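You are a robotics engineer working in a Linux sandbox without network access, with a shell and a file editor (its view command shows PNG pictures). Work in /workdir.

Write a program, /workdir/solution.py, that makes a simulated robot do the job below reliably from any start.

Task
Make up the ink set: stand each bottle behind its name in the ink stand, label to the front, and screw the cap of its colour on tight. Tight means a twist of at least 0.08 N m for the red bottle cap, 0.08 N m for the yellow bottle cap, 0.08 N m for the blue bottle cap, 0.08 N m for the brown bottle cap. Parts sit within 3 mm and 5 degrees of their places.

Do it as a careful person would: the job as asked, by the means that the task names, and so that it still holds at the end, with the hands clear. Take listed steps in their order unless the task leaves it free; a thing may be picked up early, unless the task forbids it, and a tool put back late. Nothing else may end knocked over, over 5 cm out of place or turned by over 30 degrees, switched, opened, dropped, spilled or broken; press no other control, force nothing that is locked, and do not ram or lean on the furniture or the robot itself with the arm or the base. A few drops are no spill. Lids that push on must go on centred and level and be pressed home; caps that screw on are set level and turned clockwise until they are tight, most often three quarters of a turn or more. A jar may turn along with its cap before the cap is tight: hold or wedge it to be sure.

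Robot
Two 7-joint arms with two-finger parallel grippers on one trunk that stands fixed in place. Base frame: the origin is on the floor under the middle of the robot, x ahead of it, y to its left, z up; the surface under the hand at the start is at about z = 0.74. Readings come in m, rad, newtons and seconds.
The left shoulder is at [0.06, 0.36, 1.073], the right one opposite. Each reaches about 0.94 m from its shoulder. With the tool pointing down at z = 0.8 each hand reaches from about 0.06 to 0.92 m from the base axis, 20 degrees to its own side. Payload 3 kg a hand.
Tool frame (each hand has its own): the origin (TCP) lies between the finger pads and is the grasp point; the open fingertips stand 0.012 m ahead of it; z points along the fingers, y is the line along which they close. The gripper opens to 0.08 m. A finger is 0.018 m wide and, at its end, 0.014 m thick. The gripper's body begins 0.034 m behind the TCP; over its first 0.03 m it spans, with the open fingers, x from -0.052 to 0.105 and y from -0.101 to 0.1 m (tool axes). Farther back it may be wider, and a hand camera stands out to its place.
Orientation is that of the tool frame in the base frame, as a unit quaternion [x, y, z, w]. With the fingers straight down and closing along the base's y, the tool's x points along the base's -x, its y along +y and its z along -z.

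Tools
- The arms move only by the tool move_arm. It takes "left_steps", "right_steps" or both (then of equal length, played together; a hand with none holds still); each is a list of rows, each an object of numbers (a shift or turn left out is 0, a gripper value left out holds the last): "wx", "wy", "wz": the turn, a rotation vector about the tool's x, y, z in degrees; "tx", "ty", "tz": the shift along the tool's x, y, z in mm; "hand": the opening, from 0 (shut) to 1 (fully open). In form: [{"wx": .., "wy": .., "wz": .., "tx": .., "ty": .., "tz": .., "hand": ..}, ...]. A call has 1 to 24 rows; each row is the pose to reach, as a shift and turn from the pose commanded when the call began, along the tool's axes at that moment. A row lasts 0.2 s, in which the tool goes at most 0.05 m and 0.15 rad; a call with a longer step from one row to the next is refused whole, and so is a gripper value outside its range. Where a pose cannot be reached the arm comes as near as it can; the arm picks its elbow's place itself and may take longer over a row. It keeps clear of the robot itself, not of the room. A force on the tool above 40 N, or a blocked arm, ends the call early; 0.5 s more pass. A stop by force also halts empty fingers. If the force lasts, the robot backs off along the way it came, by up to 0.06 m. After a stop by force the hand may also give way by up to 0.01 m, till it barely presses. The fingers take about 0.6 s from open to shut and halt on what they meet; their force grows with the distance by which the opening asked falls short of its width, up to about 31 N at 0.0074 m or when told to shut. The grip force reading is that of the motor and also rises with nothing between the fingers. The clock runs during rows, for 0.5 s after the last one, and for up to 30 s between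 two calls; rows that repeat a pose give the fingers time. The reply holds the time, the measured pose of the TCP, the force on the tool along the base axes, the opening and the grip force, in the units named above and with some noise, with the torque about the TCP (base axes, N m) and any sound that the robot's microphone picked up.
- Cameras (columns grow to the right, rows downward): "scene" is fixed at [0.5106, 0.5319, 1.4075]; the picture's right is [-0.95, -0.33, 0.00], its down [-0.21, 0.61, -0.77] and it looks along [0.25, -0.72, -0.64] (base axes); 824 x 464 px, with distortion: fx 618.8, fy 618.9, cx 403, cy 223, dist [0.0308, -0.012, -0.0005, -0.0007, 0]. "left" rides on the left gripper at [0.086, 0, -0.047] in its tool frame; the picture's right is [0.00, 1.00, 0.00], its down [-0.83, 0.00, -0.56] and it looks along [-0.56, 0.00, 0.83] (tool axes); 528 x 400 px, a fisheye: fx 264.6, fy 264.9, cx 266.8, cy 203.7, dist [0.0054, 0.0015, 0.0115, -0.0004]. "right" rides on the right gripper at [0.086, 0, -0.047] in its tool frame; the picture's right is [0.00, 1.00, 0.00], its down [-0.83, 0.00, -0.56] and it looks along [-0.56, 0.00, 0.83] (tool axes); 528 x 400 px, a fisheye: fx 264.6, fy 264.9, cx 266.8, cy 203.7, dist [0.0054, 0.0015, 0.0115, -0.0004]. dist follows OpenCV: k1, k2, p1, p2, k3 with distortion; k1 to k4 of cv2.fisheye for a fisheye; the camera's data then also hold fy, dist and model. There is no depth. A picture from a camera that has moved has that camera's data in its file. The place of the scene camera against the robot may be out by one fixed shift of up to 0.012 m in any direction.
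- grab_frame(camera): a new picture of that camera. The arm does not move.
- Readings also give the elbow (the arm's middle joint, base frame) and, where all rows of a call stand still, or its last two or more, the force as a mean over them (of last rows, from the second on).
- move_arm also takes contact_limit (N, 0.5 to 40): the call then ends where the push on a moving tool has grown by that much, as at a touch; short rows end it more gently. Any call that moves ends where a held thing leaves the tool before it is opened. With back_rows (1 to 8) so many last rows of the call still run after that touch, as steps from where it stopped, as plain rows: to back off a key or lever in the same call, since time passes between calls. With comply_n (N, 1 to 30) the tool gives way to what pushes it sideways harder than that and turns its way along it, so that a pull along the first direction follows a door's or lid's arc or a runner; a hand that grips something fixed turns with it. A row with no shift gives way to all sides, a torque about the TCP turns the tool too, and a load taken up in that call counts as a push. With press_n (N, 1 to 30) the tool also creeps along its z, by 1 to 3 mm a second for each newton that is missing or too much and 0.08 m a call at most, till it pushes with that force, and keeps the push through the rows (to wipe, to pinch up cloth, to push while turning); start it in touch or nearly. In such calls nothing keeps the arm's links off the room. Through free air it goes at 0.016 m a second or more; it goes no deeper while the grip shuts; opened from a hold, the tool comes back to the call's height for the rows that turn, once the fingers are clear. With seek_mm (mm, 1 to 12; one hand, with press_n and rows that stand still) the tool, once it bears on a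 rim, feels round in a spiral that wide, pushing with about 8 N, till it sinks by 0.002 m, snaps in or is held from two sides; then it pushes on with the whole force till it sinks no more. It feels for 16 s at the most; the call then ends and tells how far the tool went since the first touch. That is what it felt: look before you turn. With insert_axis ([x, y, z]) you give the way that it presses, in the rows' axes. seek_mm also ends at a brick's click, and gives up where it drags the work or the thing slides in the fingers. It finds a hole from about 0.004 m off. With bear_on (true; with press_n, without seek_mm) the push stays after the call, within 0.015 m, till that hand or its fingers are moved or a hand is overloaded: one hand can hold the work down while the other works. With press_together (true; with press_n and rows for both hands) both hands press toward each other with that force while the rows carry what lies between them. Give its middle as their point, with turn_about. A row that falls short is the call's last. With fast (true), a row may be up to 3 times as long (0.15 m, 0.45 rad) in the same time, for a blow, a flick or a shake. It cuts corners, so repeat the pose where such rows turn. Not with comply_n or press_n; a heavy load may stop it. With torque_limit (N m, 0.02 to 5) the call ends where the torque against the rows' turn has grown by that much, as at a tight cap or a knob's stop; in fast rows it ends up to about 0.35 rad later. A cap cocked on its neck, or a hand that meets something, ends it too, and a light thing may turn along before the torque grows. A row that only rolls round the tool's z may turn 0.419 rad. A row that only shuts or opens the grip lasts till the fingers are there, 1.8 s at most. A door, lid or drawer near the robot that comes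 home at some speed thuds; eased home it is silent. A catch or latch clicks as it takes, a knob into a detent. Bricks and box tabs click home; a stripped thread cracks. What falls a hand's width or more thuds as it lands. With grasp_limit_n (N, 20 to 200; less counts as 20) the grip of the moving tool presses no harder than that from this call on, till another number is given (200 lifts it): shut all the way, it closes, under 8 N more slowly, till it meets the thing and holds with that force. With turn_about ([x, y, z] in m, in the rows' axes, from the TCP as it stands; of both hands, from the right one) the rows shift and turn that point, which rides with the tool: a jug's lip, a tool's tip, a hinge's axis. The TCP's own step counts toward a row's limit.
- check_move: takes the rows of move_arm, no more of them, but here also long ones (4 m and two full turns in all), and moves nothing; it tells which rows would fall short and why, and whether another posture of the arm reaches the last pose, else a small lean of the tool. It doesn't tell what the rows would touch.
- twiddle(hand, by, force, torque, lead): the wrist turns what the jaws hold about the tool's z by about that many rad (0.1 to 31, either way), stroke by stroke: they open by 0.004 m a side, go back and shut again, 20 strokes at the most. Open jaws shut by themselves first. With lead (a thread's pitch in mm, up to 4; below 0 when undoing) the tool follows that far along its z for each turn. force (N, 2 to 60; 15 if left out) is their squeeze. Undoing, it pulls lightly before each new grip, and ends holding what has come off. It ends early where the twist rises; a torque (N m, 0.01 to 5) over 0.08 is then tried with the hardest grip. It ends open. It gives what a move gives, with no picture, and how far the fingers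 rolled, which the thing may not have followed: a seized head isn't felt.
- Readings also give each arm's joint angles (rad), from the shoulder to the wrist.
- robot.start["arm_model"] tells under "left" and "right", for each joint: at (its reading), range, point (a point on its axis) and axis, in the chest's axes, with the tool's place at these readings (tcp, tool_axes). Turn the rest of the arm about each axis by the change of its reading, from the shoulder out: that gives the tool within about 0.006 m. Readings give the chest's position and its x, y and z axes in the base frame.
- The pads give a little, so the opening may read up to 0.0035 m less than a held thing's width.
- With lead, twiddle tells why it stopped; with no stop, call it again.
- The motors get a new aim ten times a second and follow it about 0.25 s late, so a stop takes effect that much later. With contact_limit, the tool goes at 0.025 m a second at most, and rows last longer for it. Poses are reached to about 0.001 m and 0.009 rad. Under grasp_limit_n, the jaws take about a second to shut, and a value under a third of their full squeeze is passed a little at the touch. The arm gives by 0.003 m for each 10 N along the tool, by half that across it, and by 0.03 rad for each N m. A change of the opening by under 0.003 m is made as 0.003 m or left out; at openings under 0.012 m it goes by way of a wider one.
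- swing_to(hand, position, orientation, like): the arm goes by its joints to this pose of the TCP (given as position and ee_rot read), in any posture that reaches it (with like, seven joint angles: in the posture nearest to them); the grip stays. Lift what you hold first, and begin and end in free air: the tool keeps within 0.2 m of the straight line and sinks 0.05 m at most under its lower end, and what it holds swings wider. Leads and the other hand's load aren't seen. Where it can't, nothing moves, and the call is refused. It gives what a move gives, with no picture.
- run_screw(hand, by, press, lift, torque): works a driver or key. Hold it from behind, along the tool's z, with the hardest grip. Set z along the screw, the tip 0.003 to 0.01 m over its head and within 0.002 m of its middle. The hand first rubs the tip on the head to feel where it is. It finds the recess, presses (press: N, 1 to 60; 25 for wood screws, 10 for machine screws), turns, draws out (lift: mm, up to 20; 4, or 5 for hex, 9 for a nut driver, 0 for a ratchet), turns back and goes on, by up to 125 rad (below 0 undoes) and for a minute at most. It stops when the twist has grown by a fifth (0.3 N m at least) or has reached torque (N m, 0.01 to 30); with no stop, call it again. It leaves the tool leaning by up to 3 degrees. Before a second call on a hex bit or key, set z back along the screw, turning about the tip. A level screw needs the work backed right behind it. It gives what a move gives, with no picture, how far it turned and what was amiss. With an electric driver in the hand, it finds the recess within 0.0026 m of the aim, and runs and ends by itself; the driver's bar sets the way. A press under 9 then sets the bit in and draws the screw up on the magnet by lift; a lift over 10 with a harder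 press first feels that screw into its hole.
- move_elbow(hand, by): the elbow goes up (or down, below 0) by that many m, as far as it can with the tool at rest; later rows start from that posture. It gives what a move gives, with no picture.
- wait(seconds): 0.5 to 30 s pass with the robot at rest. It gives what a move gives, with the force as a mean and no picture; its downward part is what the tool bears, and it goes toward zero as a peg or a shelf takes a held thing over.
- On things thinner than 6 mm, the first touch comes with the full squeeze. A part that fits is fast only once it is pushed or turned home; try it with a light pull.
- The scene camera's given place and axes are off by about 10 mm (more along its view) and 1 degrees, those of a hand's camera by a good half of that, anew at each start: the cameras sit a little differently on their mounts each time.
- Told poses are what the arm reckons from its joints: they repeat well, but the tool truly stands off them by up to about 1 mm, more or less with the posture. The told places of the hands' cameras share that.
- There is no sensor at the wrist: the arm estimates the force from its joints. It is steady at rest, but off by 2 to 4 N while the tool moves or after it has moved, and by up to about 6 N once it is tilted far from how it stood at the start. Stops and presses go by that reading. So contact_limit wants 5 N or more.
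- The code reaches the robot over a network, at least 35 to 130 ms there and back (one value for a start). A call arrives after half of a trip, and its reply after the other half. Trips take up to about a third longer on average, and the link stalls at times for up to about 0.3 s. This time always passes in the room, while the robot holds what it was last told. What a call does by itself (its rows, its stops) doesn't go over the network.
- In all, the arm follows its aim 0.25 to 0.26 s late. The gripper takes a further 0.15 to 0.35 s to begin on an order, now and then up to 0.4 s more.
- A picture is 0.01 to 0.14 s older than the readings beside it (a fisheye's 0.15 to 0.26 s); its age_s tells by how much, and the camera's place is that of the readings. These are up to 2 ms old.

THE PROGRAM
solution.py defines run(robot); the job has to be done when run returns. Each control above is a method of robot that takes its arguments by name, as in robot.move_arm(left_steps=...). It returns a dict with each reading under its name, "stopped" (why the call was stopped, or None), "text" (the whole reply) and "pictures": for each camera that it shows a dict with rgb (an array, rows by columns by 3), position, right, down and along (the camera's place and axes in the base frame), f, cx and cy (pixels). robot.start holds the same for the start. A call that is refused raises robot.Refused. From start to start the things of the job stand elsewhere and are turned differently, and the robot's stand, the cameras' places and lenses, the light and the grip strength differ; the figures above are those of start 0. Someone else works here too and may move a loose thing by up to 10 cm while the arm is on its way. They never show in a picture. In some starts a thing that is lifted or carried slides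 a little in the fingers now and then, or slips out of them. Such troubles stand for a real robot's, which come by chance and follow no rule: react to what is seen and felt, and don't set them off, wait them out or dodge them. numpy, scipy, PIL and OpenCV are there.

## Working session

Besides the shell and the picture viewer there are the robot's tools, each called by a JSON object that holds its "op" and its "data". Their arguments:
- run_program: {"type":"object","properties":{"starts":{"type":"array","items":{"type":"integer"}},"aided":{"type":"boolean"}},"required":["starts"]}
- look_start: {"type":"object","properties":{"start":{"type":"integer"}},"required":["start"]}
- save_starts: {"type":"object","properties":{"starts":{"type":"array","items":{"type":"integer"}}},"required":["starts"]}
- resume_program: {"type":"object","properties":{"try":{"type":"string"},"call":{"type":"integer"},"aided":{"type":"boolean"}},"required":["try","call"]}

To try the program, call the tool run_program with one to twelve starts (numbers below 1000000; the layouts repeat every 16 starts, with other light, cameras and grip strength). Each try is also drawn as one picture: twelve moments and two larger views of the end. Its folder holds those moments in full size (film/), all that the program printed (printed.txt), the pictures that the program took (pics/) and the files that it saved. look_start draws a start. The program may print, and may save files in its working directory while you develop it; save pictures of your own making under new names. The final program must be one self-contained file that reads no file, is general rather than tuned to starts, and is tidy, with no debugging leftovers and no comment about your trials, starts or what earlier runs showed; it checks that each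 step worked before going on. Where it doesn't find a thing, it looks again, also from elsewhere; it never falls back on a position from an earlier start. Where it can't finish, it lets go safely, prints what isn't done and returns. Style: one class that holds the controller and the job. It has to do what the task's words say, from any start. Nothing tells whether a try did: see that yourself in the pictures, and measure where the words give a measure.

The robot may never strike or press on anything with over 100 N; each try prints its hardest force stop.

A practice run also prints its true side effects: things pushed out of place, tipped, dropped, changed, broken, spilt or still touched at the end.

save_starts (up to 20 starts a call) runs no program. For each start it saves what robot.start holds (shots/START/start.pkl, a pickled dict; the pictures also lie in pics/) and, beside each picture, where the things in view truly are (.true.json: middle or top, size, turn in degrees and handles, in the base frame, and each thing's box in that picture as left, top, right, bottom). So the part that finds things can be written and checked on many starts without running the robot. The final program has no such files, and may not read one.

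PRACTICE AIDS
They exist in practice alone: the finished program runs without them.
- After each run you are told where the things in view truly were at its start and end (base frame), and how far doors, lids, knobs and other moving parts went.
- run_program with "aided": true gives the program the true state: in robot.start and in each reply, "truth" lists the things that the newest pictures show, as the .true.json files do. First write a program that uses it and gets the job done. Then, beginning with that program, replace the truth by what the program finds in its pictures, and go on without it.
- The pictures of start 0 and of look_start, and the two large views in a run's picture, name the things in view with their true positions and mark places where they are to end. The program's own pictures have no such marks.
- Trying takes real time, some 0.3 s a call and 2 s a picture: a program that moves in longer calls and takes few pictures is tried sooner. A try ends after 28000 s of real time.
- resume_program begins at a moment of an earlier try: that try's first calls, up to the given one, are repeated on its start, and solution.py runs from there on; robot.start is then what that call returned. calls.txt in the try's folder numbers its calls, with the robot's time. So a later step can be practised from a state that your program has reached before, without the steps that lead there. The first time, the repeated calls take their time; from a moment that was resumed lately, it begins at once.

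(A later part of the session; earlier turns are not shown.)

{"op": "run_program", "data": {"starts": [76,108,124,65,67,70,72,74,75,77,78,79], "aided": true}}

```text
start 76: the program ran to its end; ended at 1052 s after 712 calls; force stops 0; side effects: none; picture: runs/018_start76/film.png
truly, at the start (base frame, m): madder ink bottle middle [0.72, 0.286, 0.775], turned -82.0 degrees; weld ink bottle middle [0.784, 0.037, 0.775], turned 145.0 degrees; woad ink bottle middle [0.706, 0.167, 0.775], turned 29.0 degrees; walnut ink bottle middle [0.82, 0.186, 0.775], turned -58.0 degrees; red bottle cap middle [0.698, -0.221, 0.748], turned -116.0 degrees; yellow bottle cap middle [0.825, -0.143, 0.748], turned -105.0 degrees; blue bottle cap middle [0.702, -0.061, 0.748], turned -105.0 degrees; brown bottle cap middle [0.809, -0.09, 0.748], turned -110.0 degrees
truly, at the end (base frame, m): madder ink bottle middle [0.88, 0.108, 0.783], turned -91.0 degrees; weld ink bottle middle [0.88, 0.056, 0.783], turned -91.0 degrees; woad ink bottle middle [0.88, 0.004, 0.783], turned -91.0 degrees; walnut ink bottle middle [0.88, -0.048, 0.783], turned -92.0 degrees; red bottle cap middle [0.88, 0.108, 0.813], turned -97.0 degrees; yellow bottle cap middle [0.88, 0.056, 0.813], turned -107.0 degrees; blue bottle cap middle [0.88, 0.004, 0.813], turned -117.0 degrees; brown bottle cap middle [0.88, -0.048, 0.813], turned -122.0 degrees; grooved cheek middle [0.71, -0.635, 0.75], turned -90.0 degrees; brush yoke middle [0.77, 0.47, 0.745], turned -87.0 degrees; grooved cheek middle [0.758, -0.635, 0.75], turned 90.0 degrees
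{'SLID ': 0, 'TRUE SLIDE': 2, 'DROPPED': 0, 'NO ROUTE': 0, 'NOT SEEN': 0, 'PICK = False': 0, 'LOOK_FROM': 2, 'LOWER': 13} The ink set is made up.

start 108: the program ran to its end; ended at 1098 s after 714 calls; force stops 1, the hardest at 40 N; side effects: none; picture: runs/018_start108/film.png
truly, at the start (base frame, m): madder ink bottle middle [0.72, 0.286, 0.775], turned -82.0 degrees; weld ink bottle middle [0.784, 0.037, 0.775], turned 145.0 degrees; woad ink bottle middle [0.706, 0.167, 0.775], turned 29.0 degrees; walnut ink bottle middle [0.82, 0.186, 0.775], turned -58.0 degrees; red bottle cap middle [0.698, -0.221, 0.748], turned -116.0 degrees; yellow bottle cap middle [0.825, -0.143, 0.748], turned -105.0 degrees; blue bottle cap middle [0.702, -0.061, 0.748], turned -105.0 degrees; brown bottle cap middle [0.809, -0.09, 0.748], turned -110.0 degrees; brush yoke middle [0.77, 0.47, 0.745], turned -87.0 degrees
truly, at the end (base frame, m): madder ink bottle middle [0.88, 0.108, 0.783], turned -92.0 degrees; weld ink bottle middle [0.88, 0.056, 0.783], turned -92.0 degrees; woad ink bottle middle [0.88, 0.004, 0.783], turned -91.0 degrees; walnut ink bottle middle [0.88, -0.048, 0.783], turned -92.0 degrees; red bottle cap middle [0.88, 0.108, 0.813], turned -97.0 degrees; yellow bottle cap middle [0.88, 0.056, 0.813], turned -107.0 degrees; blue bottle cap middle [0.88, 0.004, 0.813], turned -106.0 degrees; brown bottle cap middle [0.88, -0.048, 0.813], turned -122.0 degrees; grooved cheek middle [0.71, -0.635, 0.75], turned -90.0 degrees; brush yoke middle [0.77, 0.47, 0.745], turned -87.0 degrees; grooved cheek middle [0.758, -0.635, 0.75], turned 90.0 degrees
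{'SLID ': 2, 'TRUE SLIDE': 1, 'DROPPED': 0, 'NO ROUTE': 0, 'NOT SEEN': 0, 'PICK = False': 0, 'LOOK_FROM': 2, 'LOWER': 14} The ink set is made up.

start 124: the program ran to its end; ended at 852 s after 534 calls; force stops 0; side effects: none; picture: runs/018_start124/film.png
truly, at the start (base frame, m): madder ink bottle middle [0.72, 0.286, 0.775], turned -82.0 degrees; weld ink bottle middle [0.784, 0.037, 0.775], turned 145.0 degrees; woad ink bottle middle [0.706, 0.167, 0.775], turned 29.0 degrees; walnut ink bottle middle [0.82, 0.186, 0.775], turned -58.0 degrees; red bottle cap middle [0.698, -0.221, 0.748], turned -116.0 degrees; yellow bottle cap middle [0.825, -0.143, 0.748], turned -105.0 degrees; blue bottle cap middle [0.702, -0.061, 0.748], turned -105.0 degrees; brown bottle cap middle [0.809, -0.09, 0.748], turned -110.0 degrees; brush yoke middle [0.77, 0.47, 0.745], turned -87.0 degrees; pine brush head middle [0.9, 0.378, 0.786], turned -90.0 degrees; hemp brush head middle [0.9, 0.419, 0.786], turned -90.0 degrees; flax brush head middle [0.9, 0.46, 0.786], turned -90.0 degrees
truly, at the end (base frame, m): madder ink bottle middle [0.88, 0.108, 0.783], turned -92.0 degrees; weld ink bottle middle [0.88, 0.056, 0.783], turned -90.0 degrees; woad ink bottle middle [0.88, 0.004, 0.783], turned -92.0 degrees; walnut ink bottle middle [0.88, -0.048, 0.783], turned -92.0 degrees; red bottle cap middle [0.88, 0.108, 0.813], turned -100.0 degrees; yellow bottle cap middle [0.88, 0.056, 0.819], turned -96.0 degrees; blue bottle cap middle [0.88, 0.004, 0.813], turned -97.0 degrees; brown bottle cap middle [0.88, -0.048, 0.813], turned -103.0 degrees; grooved cheek middle [0.71, -0.635, 0.75], turned -90.0 degrees; brush yoke middle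 [0.77, 0.47, 0.745], turned -87.0 degrees; grooved cheek middle [0.758, -0.635, 0.75], turned 90.0 degrees
{'SLID ': 2, 'TRUE SLIDE': 1, 'DROPPED': 0, 'NO ROUTE': 0, 'NOT SEEN': 0, 'PICK = False': 0, 'LOOK_FROM': 2, 'LOWER': 14} Not done: the yellow cap is not screwed on tight

start 65: the program ran to its end; ended at 748 s after 429 calls; force stops 0; side effects: none; picture: runs/018_start65/film.png
truly, at the start (base frame, m): madder ink bottle middle [0.656, 0.204, 0.775], turned -70.0 degrees; weld ink bottle middle [0.659, 0.025, 0.775], turned -104.0 degrees; woad ink bottle middle [0.635, 0.12, 0.775], turned -73.0 degrees; walnut ink bottle middle [0.712, 0.109, 0.775], turned -77.0 degrees; red bottle cap middle [0.55, -0.241, 0.748], turned -66.0 degrees; yellow bottle cap middle [0.622, -0.162, 0.748], turned -98.0 degrees; blue bottle cap middle [0.709, -0.253, 0.748], turned -107.0 degrees; brown bottle cap middle [0.661, -0.208, 0.748], turned -91.0 degrees; pine brush head middle [0.75, 0.278, 0.786], turned -90.0 degrees; brush yoke middle [0.62, 0.37, 0.745], turned -87.0 degrees; hemp brush head middle [0.75, 0.319, 0.786], turned -90.0 degrees; flax brush head middle [0.75, 0.36, 0.786], turned -90.0 degrees; heather brush head middle [0.75, 0.401, 0.786], turned -90.0 degrees; rush brush head middle [0.75, 0.442, 0.786], turned -90.0 degrees; ink stand middle [0.73, -0.07, 0.754], turned -90.0 degrees
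truly, at the end (base frame, m): madder ink bottle middle [0.73, 0.009, 0.783], turned -92.0 degrees; weld ink bottle middle [0.73, -0.044, 0.783], turned -92.0 degrees; woad ink bottle middle [0.73, -0.096, 0.783], turned -92.0 degrees; walnut ink bottle middle [0.73, -0.148, 0.783], turned -92.0 degrees; red bottle cap middle [0.73, 0.009, 0.813], turned -48.0 degrees; yellow bottle cap middle [0.73, -0.044, 0.813], turned -79.0 degrees; blue bottle cap middle [0.73, -0.096, 0.813], turned -129.0 degrees; brown bottle cap middle [0.73, -0.148, 0.813], turned -82.0 degrees; brush yoke middle [0.62, 0.37, 0.745], turned -87.0 degrees; rush brush head middle [0.75, 0.442, 0.786], turned -90.0 degrees; heather brush head middle [0.75, 0.401, 0.786], turned -90.0 degrees; flax brush head middle [0.75, 0.36, 0.786], turned -90.0 degrees; hemp brush head middle [0.75, 0.319, 0.786], turned -90.0 degrees; grooved cheek middle [0.56, -0.735, 0.75], turned -90.0 degrees; mould divider middle [0.69, -0.665, 0.75], turned -87.0 degrees; grooved cheek middle [0.608, -0.735, 0.75], turned 90.0 degrees
{'SLID ': 0, 'TRUE SLIDE': 0, 'DROPPED': 0, 'NO ROUTE': 0, 'NOT SEEN': 0, 'PICK = False': 0, 'LOOK_FROM': 2, 'LOWER': 10} The ink set is made up.

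start 67: the program ran to its end; ended at 821 s after 500 calls; force stops 0; side effects: none; picture: runs/018_start67/film.png
truly, at the start (base frame, m): madder ink bottle middle [0.627, 0.294, 0.775], turned 61.0 degrees; weld ink bottle middle [0.664, 0.088, 0.775], turned -2.0 degrees; woad ink bottle middle [0.696, 0.241, 0.775], turned -74.0 degrees; walnut ink bottle middle [0.792, 0.208, 0.775], turned -83.0 degrees; red bottle cap middle [0.592, -0.136, 0.748], turned -122.0 degrees; yellow bottle cap middle [0.614, 0.032, 0.748], turned -63.0 degrees; blue bottle cap middle [0.621, -0.212, 0.748], turned 28.0 degrees; brown bottle cap middle [0.695, -0.067, 0.748], turned 133.0 degrees; pine brush head middle [0.8, 0.378, 0.786], turned -90.0 degrees; hemp brush head middle [0.8, 0.419, 0.786], turned -90.0 degrees; flax brush head middle [0.8, 0.46, 0.786], turned -90.0 degrees; brush yoke middle [0.67, 0.47, 0.745], turned -87.0 degrees; heather brush head middle [0.8, 0.501, 0.786], turned -90.0 degrees; rush brush head middle [0.8, 0.542, 0.786], turned -90.0 degrees; ink stand middle [0.78, 0.03, 0.754], turned -90.0 degrees; ink set leaflet middle [0.957, 0.097, 0.873], turned -95.0 degrees
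truly, at the end (base frame, m): madder ink bottle middle [0.78, 0.108, 0.783], turned -92.0 degrees; weld ink bottle middle [0.78, 0.056, 0.783], turned -91.0 degrees; woad ink bottle middle [0.78, 0.004, 0.783], turned -92.0 degrees; walnut ink bottle middle [0.78, -0.048, 0.783], turned -92.0 degrees; red bottle cap middle [0.78, 0.108, 0.813], turned -103.0 degrees; yellow bottle cap middle [0.78, 0.056, 0.813], turned -54.0 degrees; blue bottle cap middle [0.78, 0.004, 0.813], turned 46.0 degrees; brown bottle cap middle [0.78, -0.048, 0.813], turned 130.0 degrees; brush yoke middle [0.67, 0.47, 0.745], turned -87.0 degrees; grooved cheek middle [0.61, -0.635, 0.75], turned -90.0 degrees; grooved cheek middle [0.658, -0.635, 0.75], turned 90.0 degrees; mould divider middle [0.74, -0.565, 0.75], turned -87.0 degrees; flax brush head middle [0.8, 0.46, 0.786], turned -90.0 degrees; heather brush head middle [0.8, 0.501, 0.786], turned -90.0 degrees; hemp brush head middle [0.8, 0.419, 0.786], turned -90.0 degrees; rush brush head middle [0.8, 0.542, 0.786], turned -90.0 degrees
{'SLID ': 2, 'TRUE SLIDE': 2, 'DROPPED': 0, 'NO ROUTE': 0, 'NOT SEEN': 0, 'PICK = False': 0, 'LOOK_FROM': 4, 'LOWER': 11} The ink set is made up.

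start 70: the program ran to its end; ended at 803 s after 472 calls; force stops 0; side effects: none; picture: runs/018_start70/film.png
truly, at the start (base frame, m): madder ink bottle middle [0.64, 0.274, 0.775], turned -63.0 degrees; weld ink bottle middle [0.63, 0.062, 0.775], turned 86.0 degrees; woad ink bottle middle [0.555, 0.076, 0.775], turned -57.0 degrees; walnut ink bottle middle [0.618, 0.152, 0.775], turned -63.0 degrees; red bottle cap middle [0.728, -0.161, 0.748], turned 138.0 degrees; yellow bottle cap middle [0.603, -0.01, 0.748], turned -32.0 degrees; blue bottle cap middle [0.561, -0.149, 0.748], turned -42.0 degrees; brown bottle cap middle [0.631, -0.157, 0.748], turned -88.0 degrees; ink stand middle [0.73, 0.03, 0.754], turned -90.0 degrees; ink set leaflet middle [0.898, -0.025, 0.873], turned -85.0 degrees; pine brush head middle [0.75, 0.378, 0.786], turned -90.0 degrees; mould divider middle [0.69, -0.565, 0.75], turned -87.0 degrees; hemp brush head middle [0.75, 0.419, 0.786], turned -90.0 degrees
truly, at the end (base frame, m): madder ink bottle middle [0.73, 0.108, 0.783], turned -92.0 degrees; weld ink bottle middle [0.73, 0.056, 0.783], turned -92.0 degrees; woad ink bottle middle [0.73, 0.004, 0.783], turned -92.0 degrees; walnut ink bottle middle [0.73, -0.048, 0.783], turned -91.0 degrees; red bottle cap middle [0.73, 0.108, 0.813], turned -144.0 degrees; yellow bottle cap middle [0.73, 0.056, 0.813], turned -23.0 degrees; blue bottle cap middle [0.73, 0.004, 0.813], turned -35.0 degrees; brown bottle cap middle [0.73, -0.048, 0.813], turned -80.0 degrees; brush yoke middle [0.62, 0.47, 0.745], turned -87.0 degrees; grooved cheek middle [0.56, -0.635, 0.75], turned -90.0 degrees; grooved cheek middle [0.608, -0.635, 0.75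], turned 90.0 degrees; flax brush head middle [0.75, 0.46, 0.786], turned -90.0 degrees; heather brush head middle [0.75, 0.501, 0.786], turned -90.0 degrees; hemp brush head middle [0.75, 0.419, 0.786], turned -90.0 degrees; mould divider middle [0.69, -0.565, 0.75], turned -87.0 degrees; rush brush head middle [0.75, 0.542, 0.786], turned -90.0 degrees
{'SLID ': 0, 'TRUE SLIDE': 0, 'DROPPED': 0, 'NO ROUTE': 0, 'NOT SEEN': 0, 'PICK = False': 0, 'LOOK_FROM': 7, 'LOWER': 13} The ink set is made up.

start 72: the program ran to its end; ended at 949 s after 542 calls; force stops 0; side effects: none; picture: runs/018_start72/film.png
truly, at the start (base frame, m): madder ink bottle middle [0.601, 0.28, 0.775], turned -64.0 degrees; weld ink bottle middle [0.619, 0.035, 0.775], turned -90.0 degrees; woad ink bottle middle [0.707, 0.153, 0.775], turned -158.0 degrees; walnut ink bottle middle [0.678, 0.302, 0.775], turned -113.0 degrees; red bottle cap middle [0.674, -0.158, 0.748], turned -79.0 degrees; yellow bottle cap middle [0.697, 0.017, 0.748], turned 152.0 degrees; blue bottle cap middle [0.817, -0.133, 0.748], turned -107.0 degrees; brown bottle cap middle [0.645, -0.066, 0.748], turned -60.0 degrees; pine brush head middle [0.8, 0.428, 0.786], turned -90.0 degrees; hemp brush head middle [0.8, 0.469, 0.786], turned -90.0 degrees; brush yoke middle [0.67, 0.52, 0.745], turned -87.0 degrees; ink stand middle [0.78, 0.08, 0.754], turned -90.0 degrees; flax brush head middle [0.8, 0.51, 0.786], turned -90.0 degrees
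truly, at the end (base frame, m): madder ink bottle middle [0.78, 0.159, 0.783], turned -92.0 degrees; weld ink bottle middle [0.78, 0.107, 0.783], turned -92.0 degrees; woad ink bottle middle [0.78, 0.055, 0.783], turned -92.0 degrees; walnut ink bottle middle [0.78, 0.003, 0.783], turned -91.0 degrees; red bottle cap middle [0.78, 0.159, 0.813], turned -61.0 degrees; yellow bottle cap middle [0.78, 0.107, 0.813], turned 131.0 degrees; blue bottle cap middle [0.78, 0.055, 0.813], turned -90.0 degrees; brown bottle cap middle [0.78, 0.003, 0.813], turned -62.0 degrees; grooved cheek middle [0.61, -0.585, 0.75], turned -90.0 degrees; brush yoke middle [0.67, 0.52, 0.745], turned -87.0 degrees; grooved cheek middle [0.658, -0.585, 0.75], turned 90.0 degrees; mould divider middle [0.74, -0.515, 0.75], turned -87.0 degrees; mould divider middle [0.74, -0.562, 0.75], turned -92.0 degrees; hemp brush head middle [0.8, 0.469, 0.786], turned -90.0 degrees; flax brush head middle [0.8, 0.51, 0.786], turned -90.0 degrees; pine brush head middle [0.8, 0.428, 0.786], turned -90.0 degrees
{'SLID ': 0, 'TRUE SLIDE': 0, 'DROPPED': 0, 'NO ROUTE': 0, 'NOT SEEN': 0, 'PICK = False': 1, 'LOOK_FROM': 7, 'LOWER': 10} The ink set is made up.

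start 74: the program ran to its end; ended at 754 s after 419 calls; force stops 0; side effects: none; picture: runs/018_start74/film.png
truly, at the start (base frame, m): madder ink bottle middle [0.735, 0.281, 0.775], turned -71.0 degrees; weld ink bottle middle [0.674, -0.01, 0.775], turned -103.0 degrees; woad ink bottle middle [0.65, 0.148, 0.775], turned 40.0 degrees; walnut ink bottle middle [0.82, 0.23, 0.775], turned -90.0 degrees; red bottle cap middle [0.6, -0.161, 0.748], turned -115.0 degrees; yellow bottle cap middle [0.692, -0.146, 0.748], turned 71.0 degrees; blue bottle cap middle [0.752, -0.259, 0.748], turned -95.0 degrees; brown bottle cap middle [0.644, -0.218, 0.748], turned -64.0 degrees; brush yoke middle [0.67, 0.42, 0.745], turned -87.0 degrees; pine brush head middle [0.8, 0.328, 0.786], turned -90.0 degrees; hemp brush head middle [0.8, 0.369, 0.786], turned -90.0 degrees; flax brush head middle [0.8, 0.41, 0.786], turned -90.0 degrees; heather brush head middle [0.8, 0.451, 0.786], turned -90.0 degrees; rush brush head middle [0.8, 0.492, 0.786], turned -90.0 degrees
truly, at the end (base frame, m): madder ink bottle middle [0.78, 0.058, 0.783], turned -92.0 degrees; weld ink bottle middle [0.78, 0.006, 0.783], turned -92.0 degrees; woad ink bottle middle [0.78, -0.046, 0.783], turned -92.0 degrees; walnut ink bottle middle [0.78, -0.098, 0.783], turned -92.0 degrees; red bottle cap middle [0.78, 0.058, 0.813], turned -97.0 degrees; yellow bottle cap middle [0.78, 0.006, 0.813], turned 79.0 degrees; blue bottle cap middle [0.78, -0.046, 0.813], turned -87.0 degrees; brown bottle cap middle [0.78, -0.098, 0.813], turned -59.0 degrees; brush yoke middle [0.67, 0.42, 0.745], turned -87.0 degrees; grooved cheek middle [0.61, -0.685, 0.75],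 turned -90.0 degrees; rush brush head middle [0.8, 0.492, 0.786], turned -90.0 degrees; heather brush head middle [0.8, 0.451, 0.786], turned -90.0 degrees; grooved cheek middle [0.658, -0.685, 0.75], turned 90.0 degrees; flax brush head middle [0.8, 0.41, 0.786], turned -90.0 degrees; mould divider middle [0.74, -0.615, 0.75], turned -87.0 degrees; hemp brush head middle [0.8, 0.369, 0.786], turned -90.0 degrees
{'SLID ': 0, 'TRUE SLIDE': 2, 'DROPPED': 0, 'NO ROUTE': 0, 'NOT SEEN': 0, 'PICK = False': 0, 'LOOK_FROM': 4, 'LOWER': 12} The ink set is made up.

start 75: the program ran to its end; ended at 731 s after 425 calls; force stops 0; side effects: none; picture: runs/018_start75/film.png
truly, at the start (base frame, m): madder ink bottle middle [0.692, 0.36, 0.775], turned -110.0 degrees; weld ink bottle middle [0.7, 0.142, 0.775], turned 102.0 degrees; woad ink bottle middle [0.66, 0.254, 0.775], turned -92.0 degrees; walnut ink bottle middle [0.724, 0.25, 0.775], turned -108.0 degrees; red bottle cap middle [0.641, -0.197, 0.748], turned -86.0 degrees; yellow bottle cap middle [0.665, 0.038, 0.748], turned -65.0 degrees; blue bottle cap middle [0.721, -0.121, 0.748], turned -122.0 degrees; brown bottle cap middle [0.627, -0.022, 0.748], turned -94.0 degrees; ink stand middle [0.78, 0.08, 0.754], turned -90.0 degrees
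truly, at the end (base frame, m): madder ink bottle middle [0.78, 0.159, 0.783], turned -92.0 degrees; weld ink bottle middle [0.78, 0.107, 0.783], turned -92.0 degrees; woad ink bottle middle [0.78, 0.055, 0.783], turned -92.0 degrees; walnut ink bottle middle [0.78, 0.003, 0.783], turned -92.0 degrees; red bottle cap middle [0.78, 0.159, 0.813], turned -67.0 degrees; yellow bottle cap middle [0.78, 0.107, 0.813], turned -71.0 degrees; blue bottle cap middle [0.78, 0.055, 0.813], turned -104.0 degrees; brown bottle cap middle [0.78, 0.003, 0.813], turned -99.0 degrees; grooved cheek middle [0.61, -0.585, 0.75], turned -90.0 degrees; brush yoke middle [0.67, 0.52, 0.745], turned -87.0 degrees; grooved cheek middle [0.658, -0.585, 0.75], turned 90.0 degrees; mould divider middle [0.74, -0.515, 0.75], turned -87.0 degrees; mould divider middle [0.74, -0.562, 0.75], turned -92.0 degrees; hemp brush head middle [0.8, 0.469, 0.786], turned -90.0 degrees; flax brush head middle [0.8, 0.51, 0.786], turned -90.0 degrees; pine brush head middle [0.8, 0.428, 0.786], turned -90.0 degrees
{'SLID ': 1, 'TRUE SLIDE': 1, 'DROPPED': 0, 'NO ROUTE': 0, 'NOT SEEN': 0, 'PICK = False': 0, 'LOOK_FROM': 10, 'LOWER': 11} The ink set is made up.

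start 77: the program ran to its end; ended at 885 s after 558 calls; force stops 0; side effects: none; picture: runs/018_start77/film.png
truly, at the start (base frame, m): madder ink bottle middle [0.605, 0.345, 0.775], turned 37.0 degrees; weld ink bottle middle [0.55, 0.034, 0.775], turned -122.0 degrees; woad ink bottle middle [0.631, 0.199, 0.775], turned -122.0 degrees; walnut ink bottle middle [0.734, 0.272, 0.775], turned -107.0 degrees; red bottle cap middle [0.629, -0.177, 0.748], turned -53.0 degrees; yellow bottle cap middle [0.627, 0.054, 0.748], turned 144.0 degrees; blue bottle cap middle [0.659, -0.037, 0.748], turned -118.0 degrees; brown bottle cap middle [0.561, -0.094, 0.748], turned -116.0 degrees; brush yoke middle [0.62, 0.52, 0.745], turned -87.0 degrees; pine brush head middle [0.75, 0.428, 0.786], turned -90.0 degrees; mould divider middle [0.69, -0.515, 0.75], turned -87.0 degrees; ink set leaflet middle [0.9, 0.046, 0.873], turned -94.0 degrees; hemp brush head middle [0.75, 0.469, 0.786], turned -90.0 degrees; ink stand middle [0.73, 0.08, 0.754], turned -90.0 degrees; flax brush head middle [0.75, 0.51, 0.786], turned -90.0 degrees; mould divider middle [0.69, -0.562, 0.75], turned -92.0 degrees
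truly, at the end (base frame, m): madder ink bottle middle [0.73, 0.158, 0.783], turned -92.0 degrees; weld ink bottle middle [0.73, 0.106, 0.783], turned -92.0 degrees; woad ink bottle middle [0.73, 0.054, 0.783], turned -92.0 degrees; walnut ink bottle middle [0.73, 0.002, 0.783], turned -92.0 degrees; red bottle cap middle [0.73, 0.158, 0.813], turned -30.0 degrees; yellow bottle cap middle [0.73, 0.106, 0.813], turned 139.0 degrees; blue bottle cap middle [0.73, 0.054, 0.813], turned -109.0 degrees; brown bottle cap middle [0.73, 0.002, 0.813], turned -117.0 degrees; grooved cheek middle [0.56, -0.585, 0.75], turned -90.0 degrees; brush yoke middle [0.62, 0.52, 0.745], turned -87.0 degrees; grooved cheek middle [0.608, -0.585, 0.75], turned 90.0 degrees; mould divider middle [0.69, -0.515, 0.75], turned -87.0 degrees; hemp brush head middle [0.75, 0.469, 0.786], turned -90.0 degrees; flax brush head middle [0.75, 0.51, 0.786], turned -90.0 degrees; mould divider middle [0.69, -0.562, 0.75], turned -92.0 degrees; pine brush head middle [0.75, 0.428, 0.786], turned -90.0 degrees
{'SLID ': 3, 'TRUE SLIDE': 6, 'DROPPED': 1, 'NO ROUTE': 0, 'NOT SEEN': 0, 'PICK = False': 0, 'LOOK_FROM': 3, 'LOWER': 22} The ink set is made up.

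start 78: the program ran to its end; ended at 729 s after 412 calls; force stops 0; side effects: none; picture: runs/018_start78/film.png
truly, at the start (base frame, m): madder ink bottle middle [0.653, 0.148, 0.775], turned -67.0 degrees; weld ink bottle middle [0.667, -0.013, 0.775], turned -16.0 degrees; woad ink bottle middle [0.711, 0.051, 0.775], turned -68.0 degrees; walnut ink bottle middle [0.751, 0.16, 0.775], turned -98.0 degrees; red bottle cap middle [0.621, -0.232, 0.748], turned 45.0 degrees; yellow bottle cap middle [0.709, -0.091, 0.748], turned -24.0 degrees; blue bottle cap middle [0.65, -0.161, 0.748], turned 116.0 degrees; brown bottle cap middle [0.702, -0.299, 0.748], turned -114.0 degrees; pine brush head middle [0.8, 0.278, 0.786], turned -90.0 degrees; hemp brush head middle [0.8, 0.319, 0.786], turned -90.0 degrees; flax brush head middle [0.8, 0.36, 0.786], turned -90.0 degrees; brush yoke middle [0.67, 0.37, 0.745], turned -87.0 degrees; heather brush head middle [0.8, 0.401, 0.786], turned -90.0 degrees; rush brush head middle [0.8, 0.442, 0.786], turned -90.0 degrees; ink stand middle [0.78, -0.07, 0.754], turned -90.0 degrees
truly, at the end (base frame, m): madder ink bottle middle [0.78, 0.009, 0.783], turned -92.0 degrees; weld ink bottle middle [0.78, -0.043, 0.783], turned -92.0 degrees; woad ink bottle middle [0.78, -0.095, 0.783], turned -92.0 degrees; walnut ink bottle middle [0.78, -0.147, 0.783], turned -92.0 degrees; red bottle cap middle [0.78, 0.009, 0.813], turned 64.0 degrees; yellow bottle cap middle [0.78, -0.043, 0.813], turned -6.0 degrees; blue bottle cap middle [0.78, -0.095, 0.813], turned 115.0 degrees; brown bottle cap middle [0.78, -0.147, 0.813], turned -107.0 degrees; brush yoke middle [0.67, 0.37, 0.745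], turned -87.0 degrees; rush brush head middle [0.8, 0.442, 0.786], turned -90.0 degrees; heather brush head middle [0.8, 0.401, 0.786], turned -90.0 degrees; grooved cheek middle [0.61, -0.735, 0.75], turned -90.0 degrees; flax brush head middle [0.8, 0.36, 0.786], turned -90.0 degrees; grooved cheek middle [0.658, -0.735, 0.75], turned 90.0 degrees; mould divider middle [0.74, -0.665, 0.75], turned -87.0 degrees; hemp brush head middle [0.8, 0.319, 0.786], turned -90.0 degrees
{'SLID ': 0, 'TRUE SLIDE': 0, 'DROPPED': 0, 'NO ROUTE': 0, 'NOT SEEN': 0, 'PICK = False': 0, 'LOOK_FROM': 2, 'LOWER': 10} The ink set is made up.

start 79: the program ran to its end; ended at 760 s after 468 calls; force stops 0; side effects: none; picture: runs/018_start79/film.png
truly, at the start (base frame, m): madder ink bottle middle [0.702, 0.283, 0.775], turned -79.0 degrees; weld ink bottle middle [0.668, -0.006, 0.775], turned -117.0 degrees; woad ink bottle middle [0.693, 0.126, 0.775], turned -90.0 degrees; walnut ink bottle middle [0.758, 0.215, 0.775], turned -85.0 degrees; red bottle cap middle [0.598, -0.081, 0.748], turned -87.0 degrees; yellow bottle cap middle [0.603, -0.014, 0.748], turned 153.0 degrees; blue bottle cap middle [0.714, -0.09, 0.748], turned -50.0 degrees; brown bottle cap middle [0.737, -0.174, 0.748], turned -125.0 degrees; brush yoke middle [0.67, 0.47, 0.745], turned -87.0 degrees; pine brush head middle [0.8, 0.378, 0.786], turned -90.0 degrees; hemp brush head middle [0.8, 0.419, 0.786], turned -90.0 degrees; ink stand middle [0.78, 0.03, 0.754], turned -90.0 degrees; mould divider middle [0.74, -0.565, 0.75], turned -87.0 degrees; flax brush head middle [0.8, 0.46, 0.786], turned -90.0 degrees
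truly, at the end (base frame, m): madder ink bottle middle [0.78, 0.108, 0.783], turned -92.0 degrees; weld ink bottle middle [0.78, 0.056, 0.783], turned -92.0 degrees; woad ink bottle middle [0.78, 0.004, 0.783], turned -92.0 degrees; walnut ink bottle middle [0.78, -0.048, 0.783], turned -92.0 degrees; red bottle cap middle [0.78, 0.108, 0.813], turned -70.0 degrees; yellow bottle cap middle [0.78, 0.056, 0.813], turned 161.0 degrees; blue bottle cap middle [0.78, 0.004, 0.813], turned -32.0 degrees; brown bottle cap middle [0.78, -0.048, 0.813], turned -128.0 degrees; brush yoke middle [0.67, 0.47, 0.745], turned -87.0 degrees; grooved cheek middle [0.61, -0.635, 0.75], turned -90.0 degrees; grooved cheek middle [0.658, -0.635, 0.75], turned 90.0 degrees; mould divider middle [0.74, -0.565, 0.75], turned -87.0 degrees; flax brush head middle [0.8, 0.46, 0.786], turned -90.0 degrees; heather brush head middle [0.8, 0.501, 0.786], turned -90.0 degrees; hemp brush head middle [0.8, 0.419, 0.786], turned -90.0 degrees; rush brush head middle [0.8, 0.542, 0.786], turned -90.0 degrees
{'SLID ': 0, 'TRUE SLIDE': 0, 'DROPPED': 0, 'NO ROUTE': 0, 'NOT SEEN': 0, 'PICK = False': 0, 'LOOK_FROM': 4, 'LOWER': 15} The ink set is made up.
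```

```bash
cd /workdir && grep -n "yellow cap" -A3 runs/018_start124/trace.txt | cut -c1-230 | head -90
```

```text
8:  63.2  NOTE view2 yellow cap None -> [ 824.8 -144.7  740. ] None
9-  63.2  NOTE view2 brown cap None -> [809.3 -91.2 740. ] None
10-  63.2  NOTE view3 blue bottle None -> [707.5 166.3 740. ] 119.2415
11-  63.2  NOTE view3 brown bottle None -> [822.  185.3 740. ] None
--
101: 259.5  PLAN (red cap,yellow cap,blue cap,brown cap) = plan(blue cap left home [702.1 -60.6 757.  -30.   39.  180. ] -> [881.    4.9 828.  -20.3  39.  180. ]) cpu 0.1
102- 277.7   measure view45 blue cap fit([701.3 -60.4 740. ] h0.0 tilt[ 0. -0.] n38 0.76)
103- 280.9   measure view46 blue cap fit([701.4 -61.  739.9] h0.0 tilt[ 0. -0.] n34 0.77)
104- 280.9  PICK = True 
--
120: 450.1  PLAN (red cap,yellow cap,brown cap) = plan(red cap left home [ 697.5 -219.6  756.8  -40.    27.   180. ] -> [880.4 109.8 827.8 -20.5  27.  180. ]) cpu 0.1
121- 461.2   measure view51 red cap fit([ 697.7 -220.3  740. ] h0.0 tilt[0. 0.] n36 0.72)
122- 464.9   measure view52 red cap fit([ 697.2 -220.5  740.1] h0.0 tilt[-0. -0.] n33 0.73)
123- 464.9  PICK = True 
--
140: 614.0  PLAN (yellow cap,brown cap) = plan(yellow cap right spot [ 824.1 -142.9  755.1   50.     8.     0. ] -> [759.3  -8.5 755.1  29.4   8.    0. ]) cpu 0.3
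141: 630.1   measure view57 yellow cap fit([ 824.8 -143.8  740. ] h0.0 tilt[0. 0.] n37 0.74)
142: 633.8   measure view58 yellow cap fit([ 824.8 -143.6  740. ] h0.0 tilt[0. 0.] n43 1.00)
143- 633.8  PICK = True 
144: 638.8  measure view59 yellow cap fit([759.3  -8.2 756.2] h0.0 tilt[0.1 0.3] n42 0.95)
145: 638.8  measure view59 yellow cap fit([759.3  -8.1 756.1] h0.0 tilt[0.3 0.4] n43 0.96)
146- 642.8  LOWER [758.9  -8.5 755.2  29.4   8.    0. ] = -0.0000 
147- 645.9  RELEASE loose 0.0460 = None 
148: 645.9  PLAN (yellow cap,brown cap) = plan(brown cap right home [ 809.6  -90.7  756.8   10.    27.  -180. ] -> [ 879.   -47.6  827.8   19.4   27.  -180. ]) cpu 0.1
149- 657.1   measure view61 brown cap fit([809.6 -90.6 740. ] h0.0 tilt[ 0. -0.] n38 0.76)
150- 660.9   measure view62 brown cap fit([809.8 -91.  739.8] h0.0 tilt[0. 0.] n38 0.78)
151- 660.9  PICK = True 
--
167: 810.7  PLAN (yellow cap) = plan(yellow cap left home [760.  -8. 757. -30.  33. 180.] -> [881.3  55.8 828.   -0.6  33.  180. ]) cpu 0.0
168: 828.6   measure view67 yellow cap fit([758.5  -7.3 740. ] h0.0 tilt[ 0. -0.] n36 0.72)
169: 832.3   measure view68 yellow cap fit([758.6  -7.7 740.1] h0.0 tilt[-0. -0.] n34 0.76)
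170- 832.3  PICK = True 
171: 837.5  measure view69 yellow cap fit([881.4  56.3 828.8] h0.0 tilt[-0.  -0.2] n32 0.71)
172: 837.5  measure view69 yellow cap fit([881.3  56.2 829. ] h0.0 tilt[ 2.6 -0.3] n42 0.93)
173- 837.5  stand view69 [-1.6  0.4 -0.4  0.3]
174: 838.7  TRUE OFFSET yellow cap left [879.2  56.4 827.5  -0.6  33.2 180. ] [0. 0.] -96.0 0 z 0.83
175- 841.5  LOWER [879.2  56.4 827.5  -0.6  33.2 180. ] = 0.0011 
176- 845.0  RELEASE placed 0.0370 = None 
177:Stopped: no room to turn the yellow cap
178:Not done: the yellow cap is not screwed on tight
```

```bash
cd /workdir && grep -n "40 N\|above" -B14 -A10 runs/018_start108/trace.txt | cut -c1-250 | head -70
```

```text
136- 537.8    measure_best view54 red cap fit([880.8 108.9 811.6] h0.0 tilt[ 0. -0.] n48 0.96)
137- 537.8   CAP_LIFT left red cap = 0.0068 
138- 660.3   TWISTS [0.0, 0.01, -0.01, 0.01, 0.0, 0.0, 0.01, 0.03, -0.01, 0.01, 0.24, 0.24, 0.15, 0.21, 0.27]
139- 661.9    stand view55 [-0.5 -0.   0.2  0.1]
140- 661.9    measure_best view55 red cap fit([880.  108.5 805.7] h0.0 tilt[ 0. -0.] n46 0.92)
141- 661.9   CAP_LIFT left red cap = 0.0005 
142- 661.9  SCREW red cap = None 
143- 661.9  PLAN (yellow cap,brown cap) = plan(yellow cap right spot [ 824.3 -143.9  755.1   50.     8.     0. ] -> [760.   -9.2 755.1  29.9   8.    0. ]) cpu 0.3
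144- 676.9   measure view57 yellow cap fit([ 824.5 -143.4  740. ] h0.0 tilt[0. 0.] n46 0.92)
145- 680.2   measure view58 yellow cap fit([ 823.8 -142.7  740.3] h0.0 tilt[0. 0.] n42 0.98)
146- 680.2  PICK = True 
147- 685.2  measure view59 yellow cap fit([759.6  -9.4 757.3] h0.0 tilt[ 0.1 -0.1] n44 1.00)
148- 685.2  measure view59 yellow cap fit([759.4  -9.5 757.4] h0.0 tilt[0.6 0. ] n44 1.00)
149- 689.3  LOWER [760.3  -9.3 755.1  29.9   8.2   0. ] = 0.0000 
150: 691.8   MOVE right True [760.3  -9.3 782.1  29.9   8.2   0. ] err [ 1.  -0.1  1.5] [-0.1  0.1 -0.1] F [0.0, -0.3, -0.8] Tz 0.04 op 0.0428  ['stops so far: 1, the hardest at 40 N']
151- 691.8  RELEASE loose 0.0460 = None 
152- 691.8  PLAN (yellow cap,brown cap) = plan(brown cap right home [ 808.6  -90.4  757.    20.    33.  -180. ] -> [ 880.   -47.4  828.     9.9   33.  -180. ]) cpu 0.1
153: 701.3   MOVE right True [ 808.6  -90.4  817.    20.    33.  -180. ] err [0.1 0.4 0.4] [-0.   0.1 -0.1] F [-0.7, -1.2, -1.0] Tz 0.08 op 0.0457  ['stops so far: 1, the hardest at 40 N']
154: 703.8   MOVE right True [ 808.2  -91.2  783.    20.    33.  -180. ] err [-0.   0.1  0.1] [-0.   0.1 -0.1] F [-0.6, -2.8, 0.5] Tz 0.24 op 0.0457  ['stops so far: 1, the hardest at 40 N']
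155- 703.8   measure view61 brown cap fit([808.5 -91.  740. ] h0.0 tilt[-0. -0.] n41 0.82)
156: 705.9   MOVE right True [ 808.5  -91.   757.    20.    33.  -180. ] err [-0.3 -0.3 -0.2] [-0.   0.1 -0.1] F [0.4, -1.2, 0.9] Tz 0.14 op 0.0457  ['stops so far: 1, the hardest at 40 N']
157- 707.5   measure view62 brown cap fit([808.7 -91.7 739.7] h0.0 tilt[-0.  0.] n35 0.80)
158- 707.5  PICK = True 
159: 708.8  MOVE right True [ 808.5  -91.   769.    20.    33.  -180. ] err [ 0.4 -0.3 -0.5] [ 0.1 -0.4 -0.1] F [-0.1, 0.1, -0.2] Tz -0.11 op 0.0267  ['stops so far: 1, the hardest at 40 N']
160: 712.4  MOVE right True [ 879.5  -46.9  846.1    9.9   32.9 -180. ] err [-0.4 -0.   0.7] [ 0.3 -0.2  0.2] F [1.0, -1.9, 0.6] Tz 0.12 op 0.0267  ['stops so far: 1, the hardest at 40 N']
161- 712.4  measure view63 brown cap fit([879.9 -47.4 829.5] h0.0 tilt[-0.2 -0.3] n35 0.80)
162- 712.4  measure view63 brown cap fit([879.9 -47.4 829.5] h0.0 tilt[-0.6 -0.3] n36 0.82)
163- 712.4  stand view63 [-0.6 -0.8  0.  -0. ]
164: 713.7  MOVE right True [ 878.6  -47.7  840.4    9.9   32.9 -180. ] err [-0.1 -0.6  0.1] [ 0.3 -0.2  0.2] F [1.2, -0.9, 0.5] Tz -0.05 op 0.0267  ['stops so far: 1, the hardest at 40 N']
165: 714.9  MOVE right True [ 878.6  -47.7  840.4    9.9   32.9 -180. ] err [-0.3  0.5  0.1] [-0.3  0.2 -0.3] F [0.1, -1.1, 0.8] Tz 0.07 op 0.0267  ['stops so far: 1, the hardest at 40 N']
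166: 716.0  MOVE right True [ 878.6  -47.7  840.4    9.9   32.9 -180. ] err [ 0.3  0.5 -0.3] [0.2 0.  0.1] F [-0.2, -1.7, -0.8] Tz 0.12 op 0.0267  ['stops so far: 1, the hardest at 40 N']
167- 716.0  TRUE OFFSET brown cap right [ 878.6  -47.7  828.4    9.9   32.9 -180. ] [0. 0.] -121.0 0 z 0.831
168: 718.9   MOVE right True [ 878.6  -47.7  825.4    9.9   32.9 -180. ] err [ 0.7 -0.   2.6] [-0.3 -0.1 -0.1] F [-2.0, -2.8, 4.8] Tz 0.13 op 0.0267  ['stops so far: 1, the hardest at 40 N']
169- 718.9  LOWER [ 878.6  -47.7  828.4    9.9   32.9 -180. ] = -0.0004 
170: 719.7  MOVE right True [ 878.6  -47.7  828.     9.9   32.9 -180. ] err [0.6 0.1 0.1] [-0.3 -0.1  0.1] F [-0.7, -2.0, 0.9] Tz 0.12 op 0.0267  ['stops so far: 1, the hardest at 40 N']
171: 722.4   MOVE right True [ 878.6  -47.7  858.     9.9   32.9 -180. ] err [ 0.6 -0.5  0.1] [-0.3 -0.1  0.1] F [-2.2, -0.2, 1.2] Tz -0.06 op 0.0367  ['stops so far: 1, the hardest at 40 N']
172- 722.4  RELEASE placed 0.0370 = None 
173- 722.4   PLAN_STROKES brown cap = (right,[879.3 -48.2 824.5  50.   33.    0. ],[879.3 -48.2 824.  -10.   33.    0. ]) 
174: 730.8   MOVE right True [879.3 -48.2 854.5  50.   33.    0. ] err [-0.5 -0.4 -0.4] [ 0.1 -0.  -0.1] F [0.9, -0.3, 0.9] Tz 0.09 op 0.0367  ['stops so far: 1, the hardest at 40 N']
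175- 730.8    stand view64 [0.8 1.3 0.5 0.3]
176- 730.8    measure_best view64 brown cap fit([880.6 -47.2 811.9] h0.0 tilt[ 0. -0.] n46 0.92)
177- 730.8   CAP_LIFT right brown cap = 0.0064 
178: 732.1   MOVE right True [880.5 -46.9 849.5  50.   33.    0. ] err [-0.2 -0.2 -0.1] [ 0.  -0.2 -0.2] F [-1.0, -1.2, 0.3] Tz 0.13 op 0.0367  ['stops so far: 1, the hardest at 40 N']
179: 734.1   MOVE right True [880.5 -46.9 824.5  50.   33.    0. ] err [0.3 0.5 0.1] [ 0.1 -0.  -0.1] F [-0.3, -0.3, -2.2] Tz 0.15 op 0.0367  ['stops so far: 1, the hardest at 40 N']
180: 734.9   MOVE right True [880.5 -46.9 824.5  50.   33.    0. ] err [0.2 0.5 0.2] [ 0.1 -0.  -0.1] F [-0.2, -0.4, -2.2] Tz 0.17 op 0.0367  ['stops so far: 1, the hardest at 40 N']
181: 738.4   MOVE right True [880.5 -46.9 824.  -10.   33.    0. ] err [ 0.1 -0.5  0.2] [-0.  -0.   0.3] F [-2.6, -1.7, 0.4] Tz 0.05 op 0.0271  ['stops so far: 1, the hardest at 40 N']
182: 742.9   MOVE right True [880.5 -46.9 824.5  50.   33.    0. ] err [-0.1  0.1 -0.1] [0.1 0.1 0.3] F [-3.0, -0.1, -1.4] Tz -0.14 op 0.037  ['stops so far: 1, the hardest at 40 N']
183: 746.3   MOVE right True [880.5 -46.9 824.  -10.   33.    0. ] err [ 0.3 -0.5  0.3] [-0.3  0.1 -0. ] F [-0.2, -2.3, 0.4] Tz -0.03 op 0.0268  ['stops so far: 1, the hardest at 40 N']
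184: 750.6   MOVE right True [880.5 -46.9 824.5  50.   33.    0. ] err [-0.2  0.  -0.1] [0.  0.  0.3] F [-0.8, -0.3, 0.9] Tz 0.07 op 0.0367  ['stops so far: 1, the hardest at 40 N']
185: 754.2   MOVE right True [880.5 -46.9 824.  -10.   33.    0. ] err [ 0.3 -0.3 -0.1] [-0.3  0.1 -0. ] F [-0.7, -4.1, -0.8] Tz 0.23 op 0.0271  ['stops so far: 1, the hardest at 40 N']
186: 758.4   MOVE right True [880.5 -46.9 824.5  50.   33.    0. ] err [-0.1  0.   0.2] [-0.2  0.3  0.3] F [0.8, -0.8, -1.3] Tz 0.09 op 0.037  ['stops so far: 1, the hardest at 40 N']
187: 762.1   MOVE right True [880.5 -46.9 824.  -10.   33.    0. ] err [ 0.5 -0.2  0.4] [-0.1  0.2  0.3] F [-1.4, -1.6, -1.2] Tz 0.09 op 0.0271  ['stops so far: 1, the hardest at 40 N']
188: 766.5   MOVE right True [880.5 -46.9 824.5  50.   33.    0. ] err [0.1 0.3 0.2] [-0.   0.1  0.3] F [0.1, 1.3, 0.4] Tz -0.07 op 0.037  ['stops so far: 1, the hardest at 40 N']
189: 770.1   MOVE right True [880.5 -46.9 824.  -10.   33.    0. ] err [ 0.6 -0.2  0.4] [-0.2  0.   0.2] F [-0.9, -3.1, 0.3] Tz 0.22 op 0.0268  ['stops so far: 1, the hardest at 40 N']
190: 774.6   MOVE right True [880.5 -46.9 824.5  50.   33.    0. ] err [-0.6  0.1 -0.5] [-0.1  0.3  0.4] F [0.7, 0.3, 0.7] Tz 0.01 op 0.0367  ['stops so far: 1, the hardest at 40 N']
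191: 778.1   MOVE right True [880.5 -46.9 824.  -10.   33.    0. ] err [ 0.1 -0.2  0.1] [0.1 0.1 0.1] F [-0.2, -3.0, 1.3] Tz 0.21 op 0.027  ['stops so far: 1, the hardest at 40 N']
192: 782.5   MOVE right True [880.5 -46.9 824.5  50.   33.    0. ] err [ 0.  -0.1  0.8] [-0.1  0.1  0.2] F [0.1, -0.2, -1.7] Tz 0.11 op 0.037  ['stops so far: 1, the hardest at 40 N']
193: 786.0   MOVE right True [880.5 -46.9 824.  -10.   33.    0. ] err [ 0.5 -0.6 -0.4] [-0.1  0.3  0.4] F [-0.2, -1.8, -0.1] Tz 0.01 op 0.0271  ['stops so far: 1, the hardest at 40 N']
194: 790.2   MOVE right True [880.5 -46.9 824.5  50.   33.    0. ] err [ 0.1  0.5 -0.3] [0.  0.  0.3] F [0.2, -3.0, -0.4] Tz 0.17 op 0.037  ['stops so far: 1, the hardest at 40 N']
195: 793.7   MOVE right True [880.5 -46.9 824.  -10.   33.    0. ] err [ 0.7 -0.7 -0.2] [-0.2  0.1 -0.1] F [-0.7, -3.0, -0.4] Tz 0.17 op 0.0268  ['stops so far: 1, the hardest at 40 N']
196: 798.2   MOVE right True [880.5 -46.9 824.5  50.   33.    0. ] err [0.3 0.  0. ] [-0.1  0.1  0.2] F [1.7, -1.0, 1.0] Tz 0.2 op 0.0367  ['stops so far: 1, the hardest at 40 N']
197: 801.8   MOVE right True [880.5 -46.9 824.  -10.   33.    0. ] err [ 0.1 -0.6  0.1] [-0.2  0.3  0.1] F [-0.1, -2.1, 0.3] Tz 0.19 op 0.027  ['stops so far: 1, the hardest at 40 N']
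198: 806.2   MOVE right True [880.5 -46.9 824.5  50.   33.    0. ] err [ 0.3 -0.4 -0.2] [0.2 0.2 0.4] F [-0.1, 0.0, -0.9] Tz 0.05 op 0.037  ['stops so far: 1, the hardest at 40 N']
199: 809.7   MOVE right True [880.5 -46.9 824.  -10.   33.    0. ] err [ 0.3 -0.9 -0.2] [-0.3  0.2 -0. ] F [0.9, -1.1, 0.4] Tz 0.16 op 0.0271  ['stops so far: 1, the hardest at 40 N']
200: 814.1   MOVE right True [880.5 -46.9 824.5  50.   33.    0. ] err [ 0.5 -0.1  0.4] [-0.3  0.   0.4] F [0.0, -0.4, 0.7] Tz 0.03 op 0.037  ['stops so far: 1, the hardest at 40 N']
201: 817.5   MOVE right True [880.5 -46.9 824.  -10.   33.    0. ] err [ 0.2 -0.6  0.1] [-0.5  0.3  0. ] F [1.2, -2.8, -2.0] Tz 0.08 op 0.0267  ['stops so far: 1, the hardest at 40 N']
202: 821.6   MOVE right True [880.5 -46.9 824.5  50.   33.    0. ] err [ 0.2 -0.7 -0.5] [-0.1  0.2  0.4] F [-2.0, 0.8, 0.4] Tz -0.07 op 0.0367  ['stops so far: 1, the hardest at 40 N']
203: 825.2   MOVE right True [880.5 -46.9 824.  -10.   33.    0. ] err [ 0.5 -1.   0.3] [0.1 0.3 0.2] F [-2.4, -3.1, 0.6] Tz 0.25 op 0.0268  ['stops so far: 1, the hardest at 40 N']
204: 829.4   MOVE right True [880.5 -46.9 824.5  50.   33.    0. ] err [ 0.5 -0.8 -0.2] [-0.2  0.1  0.1] F [0.4, -0.5, -1.1] Tz -0.03 op 0.0369  ['stops so far: 1, the hardest at 40 N']
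205: 832.9   MOVE right True [880.5 -46.9 824.  -10.   33.    0. ] err [ 0.6 -0.7  0.6] [-0.1  0.2  0.3] F [1.0, -0.7, -0.5] Tz 0.16 op 0.0271  ['stops so far: 1, the hardest at 40 N']
```

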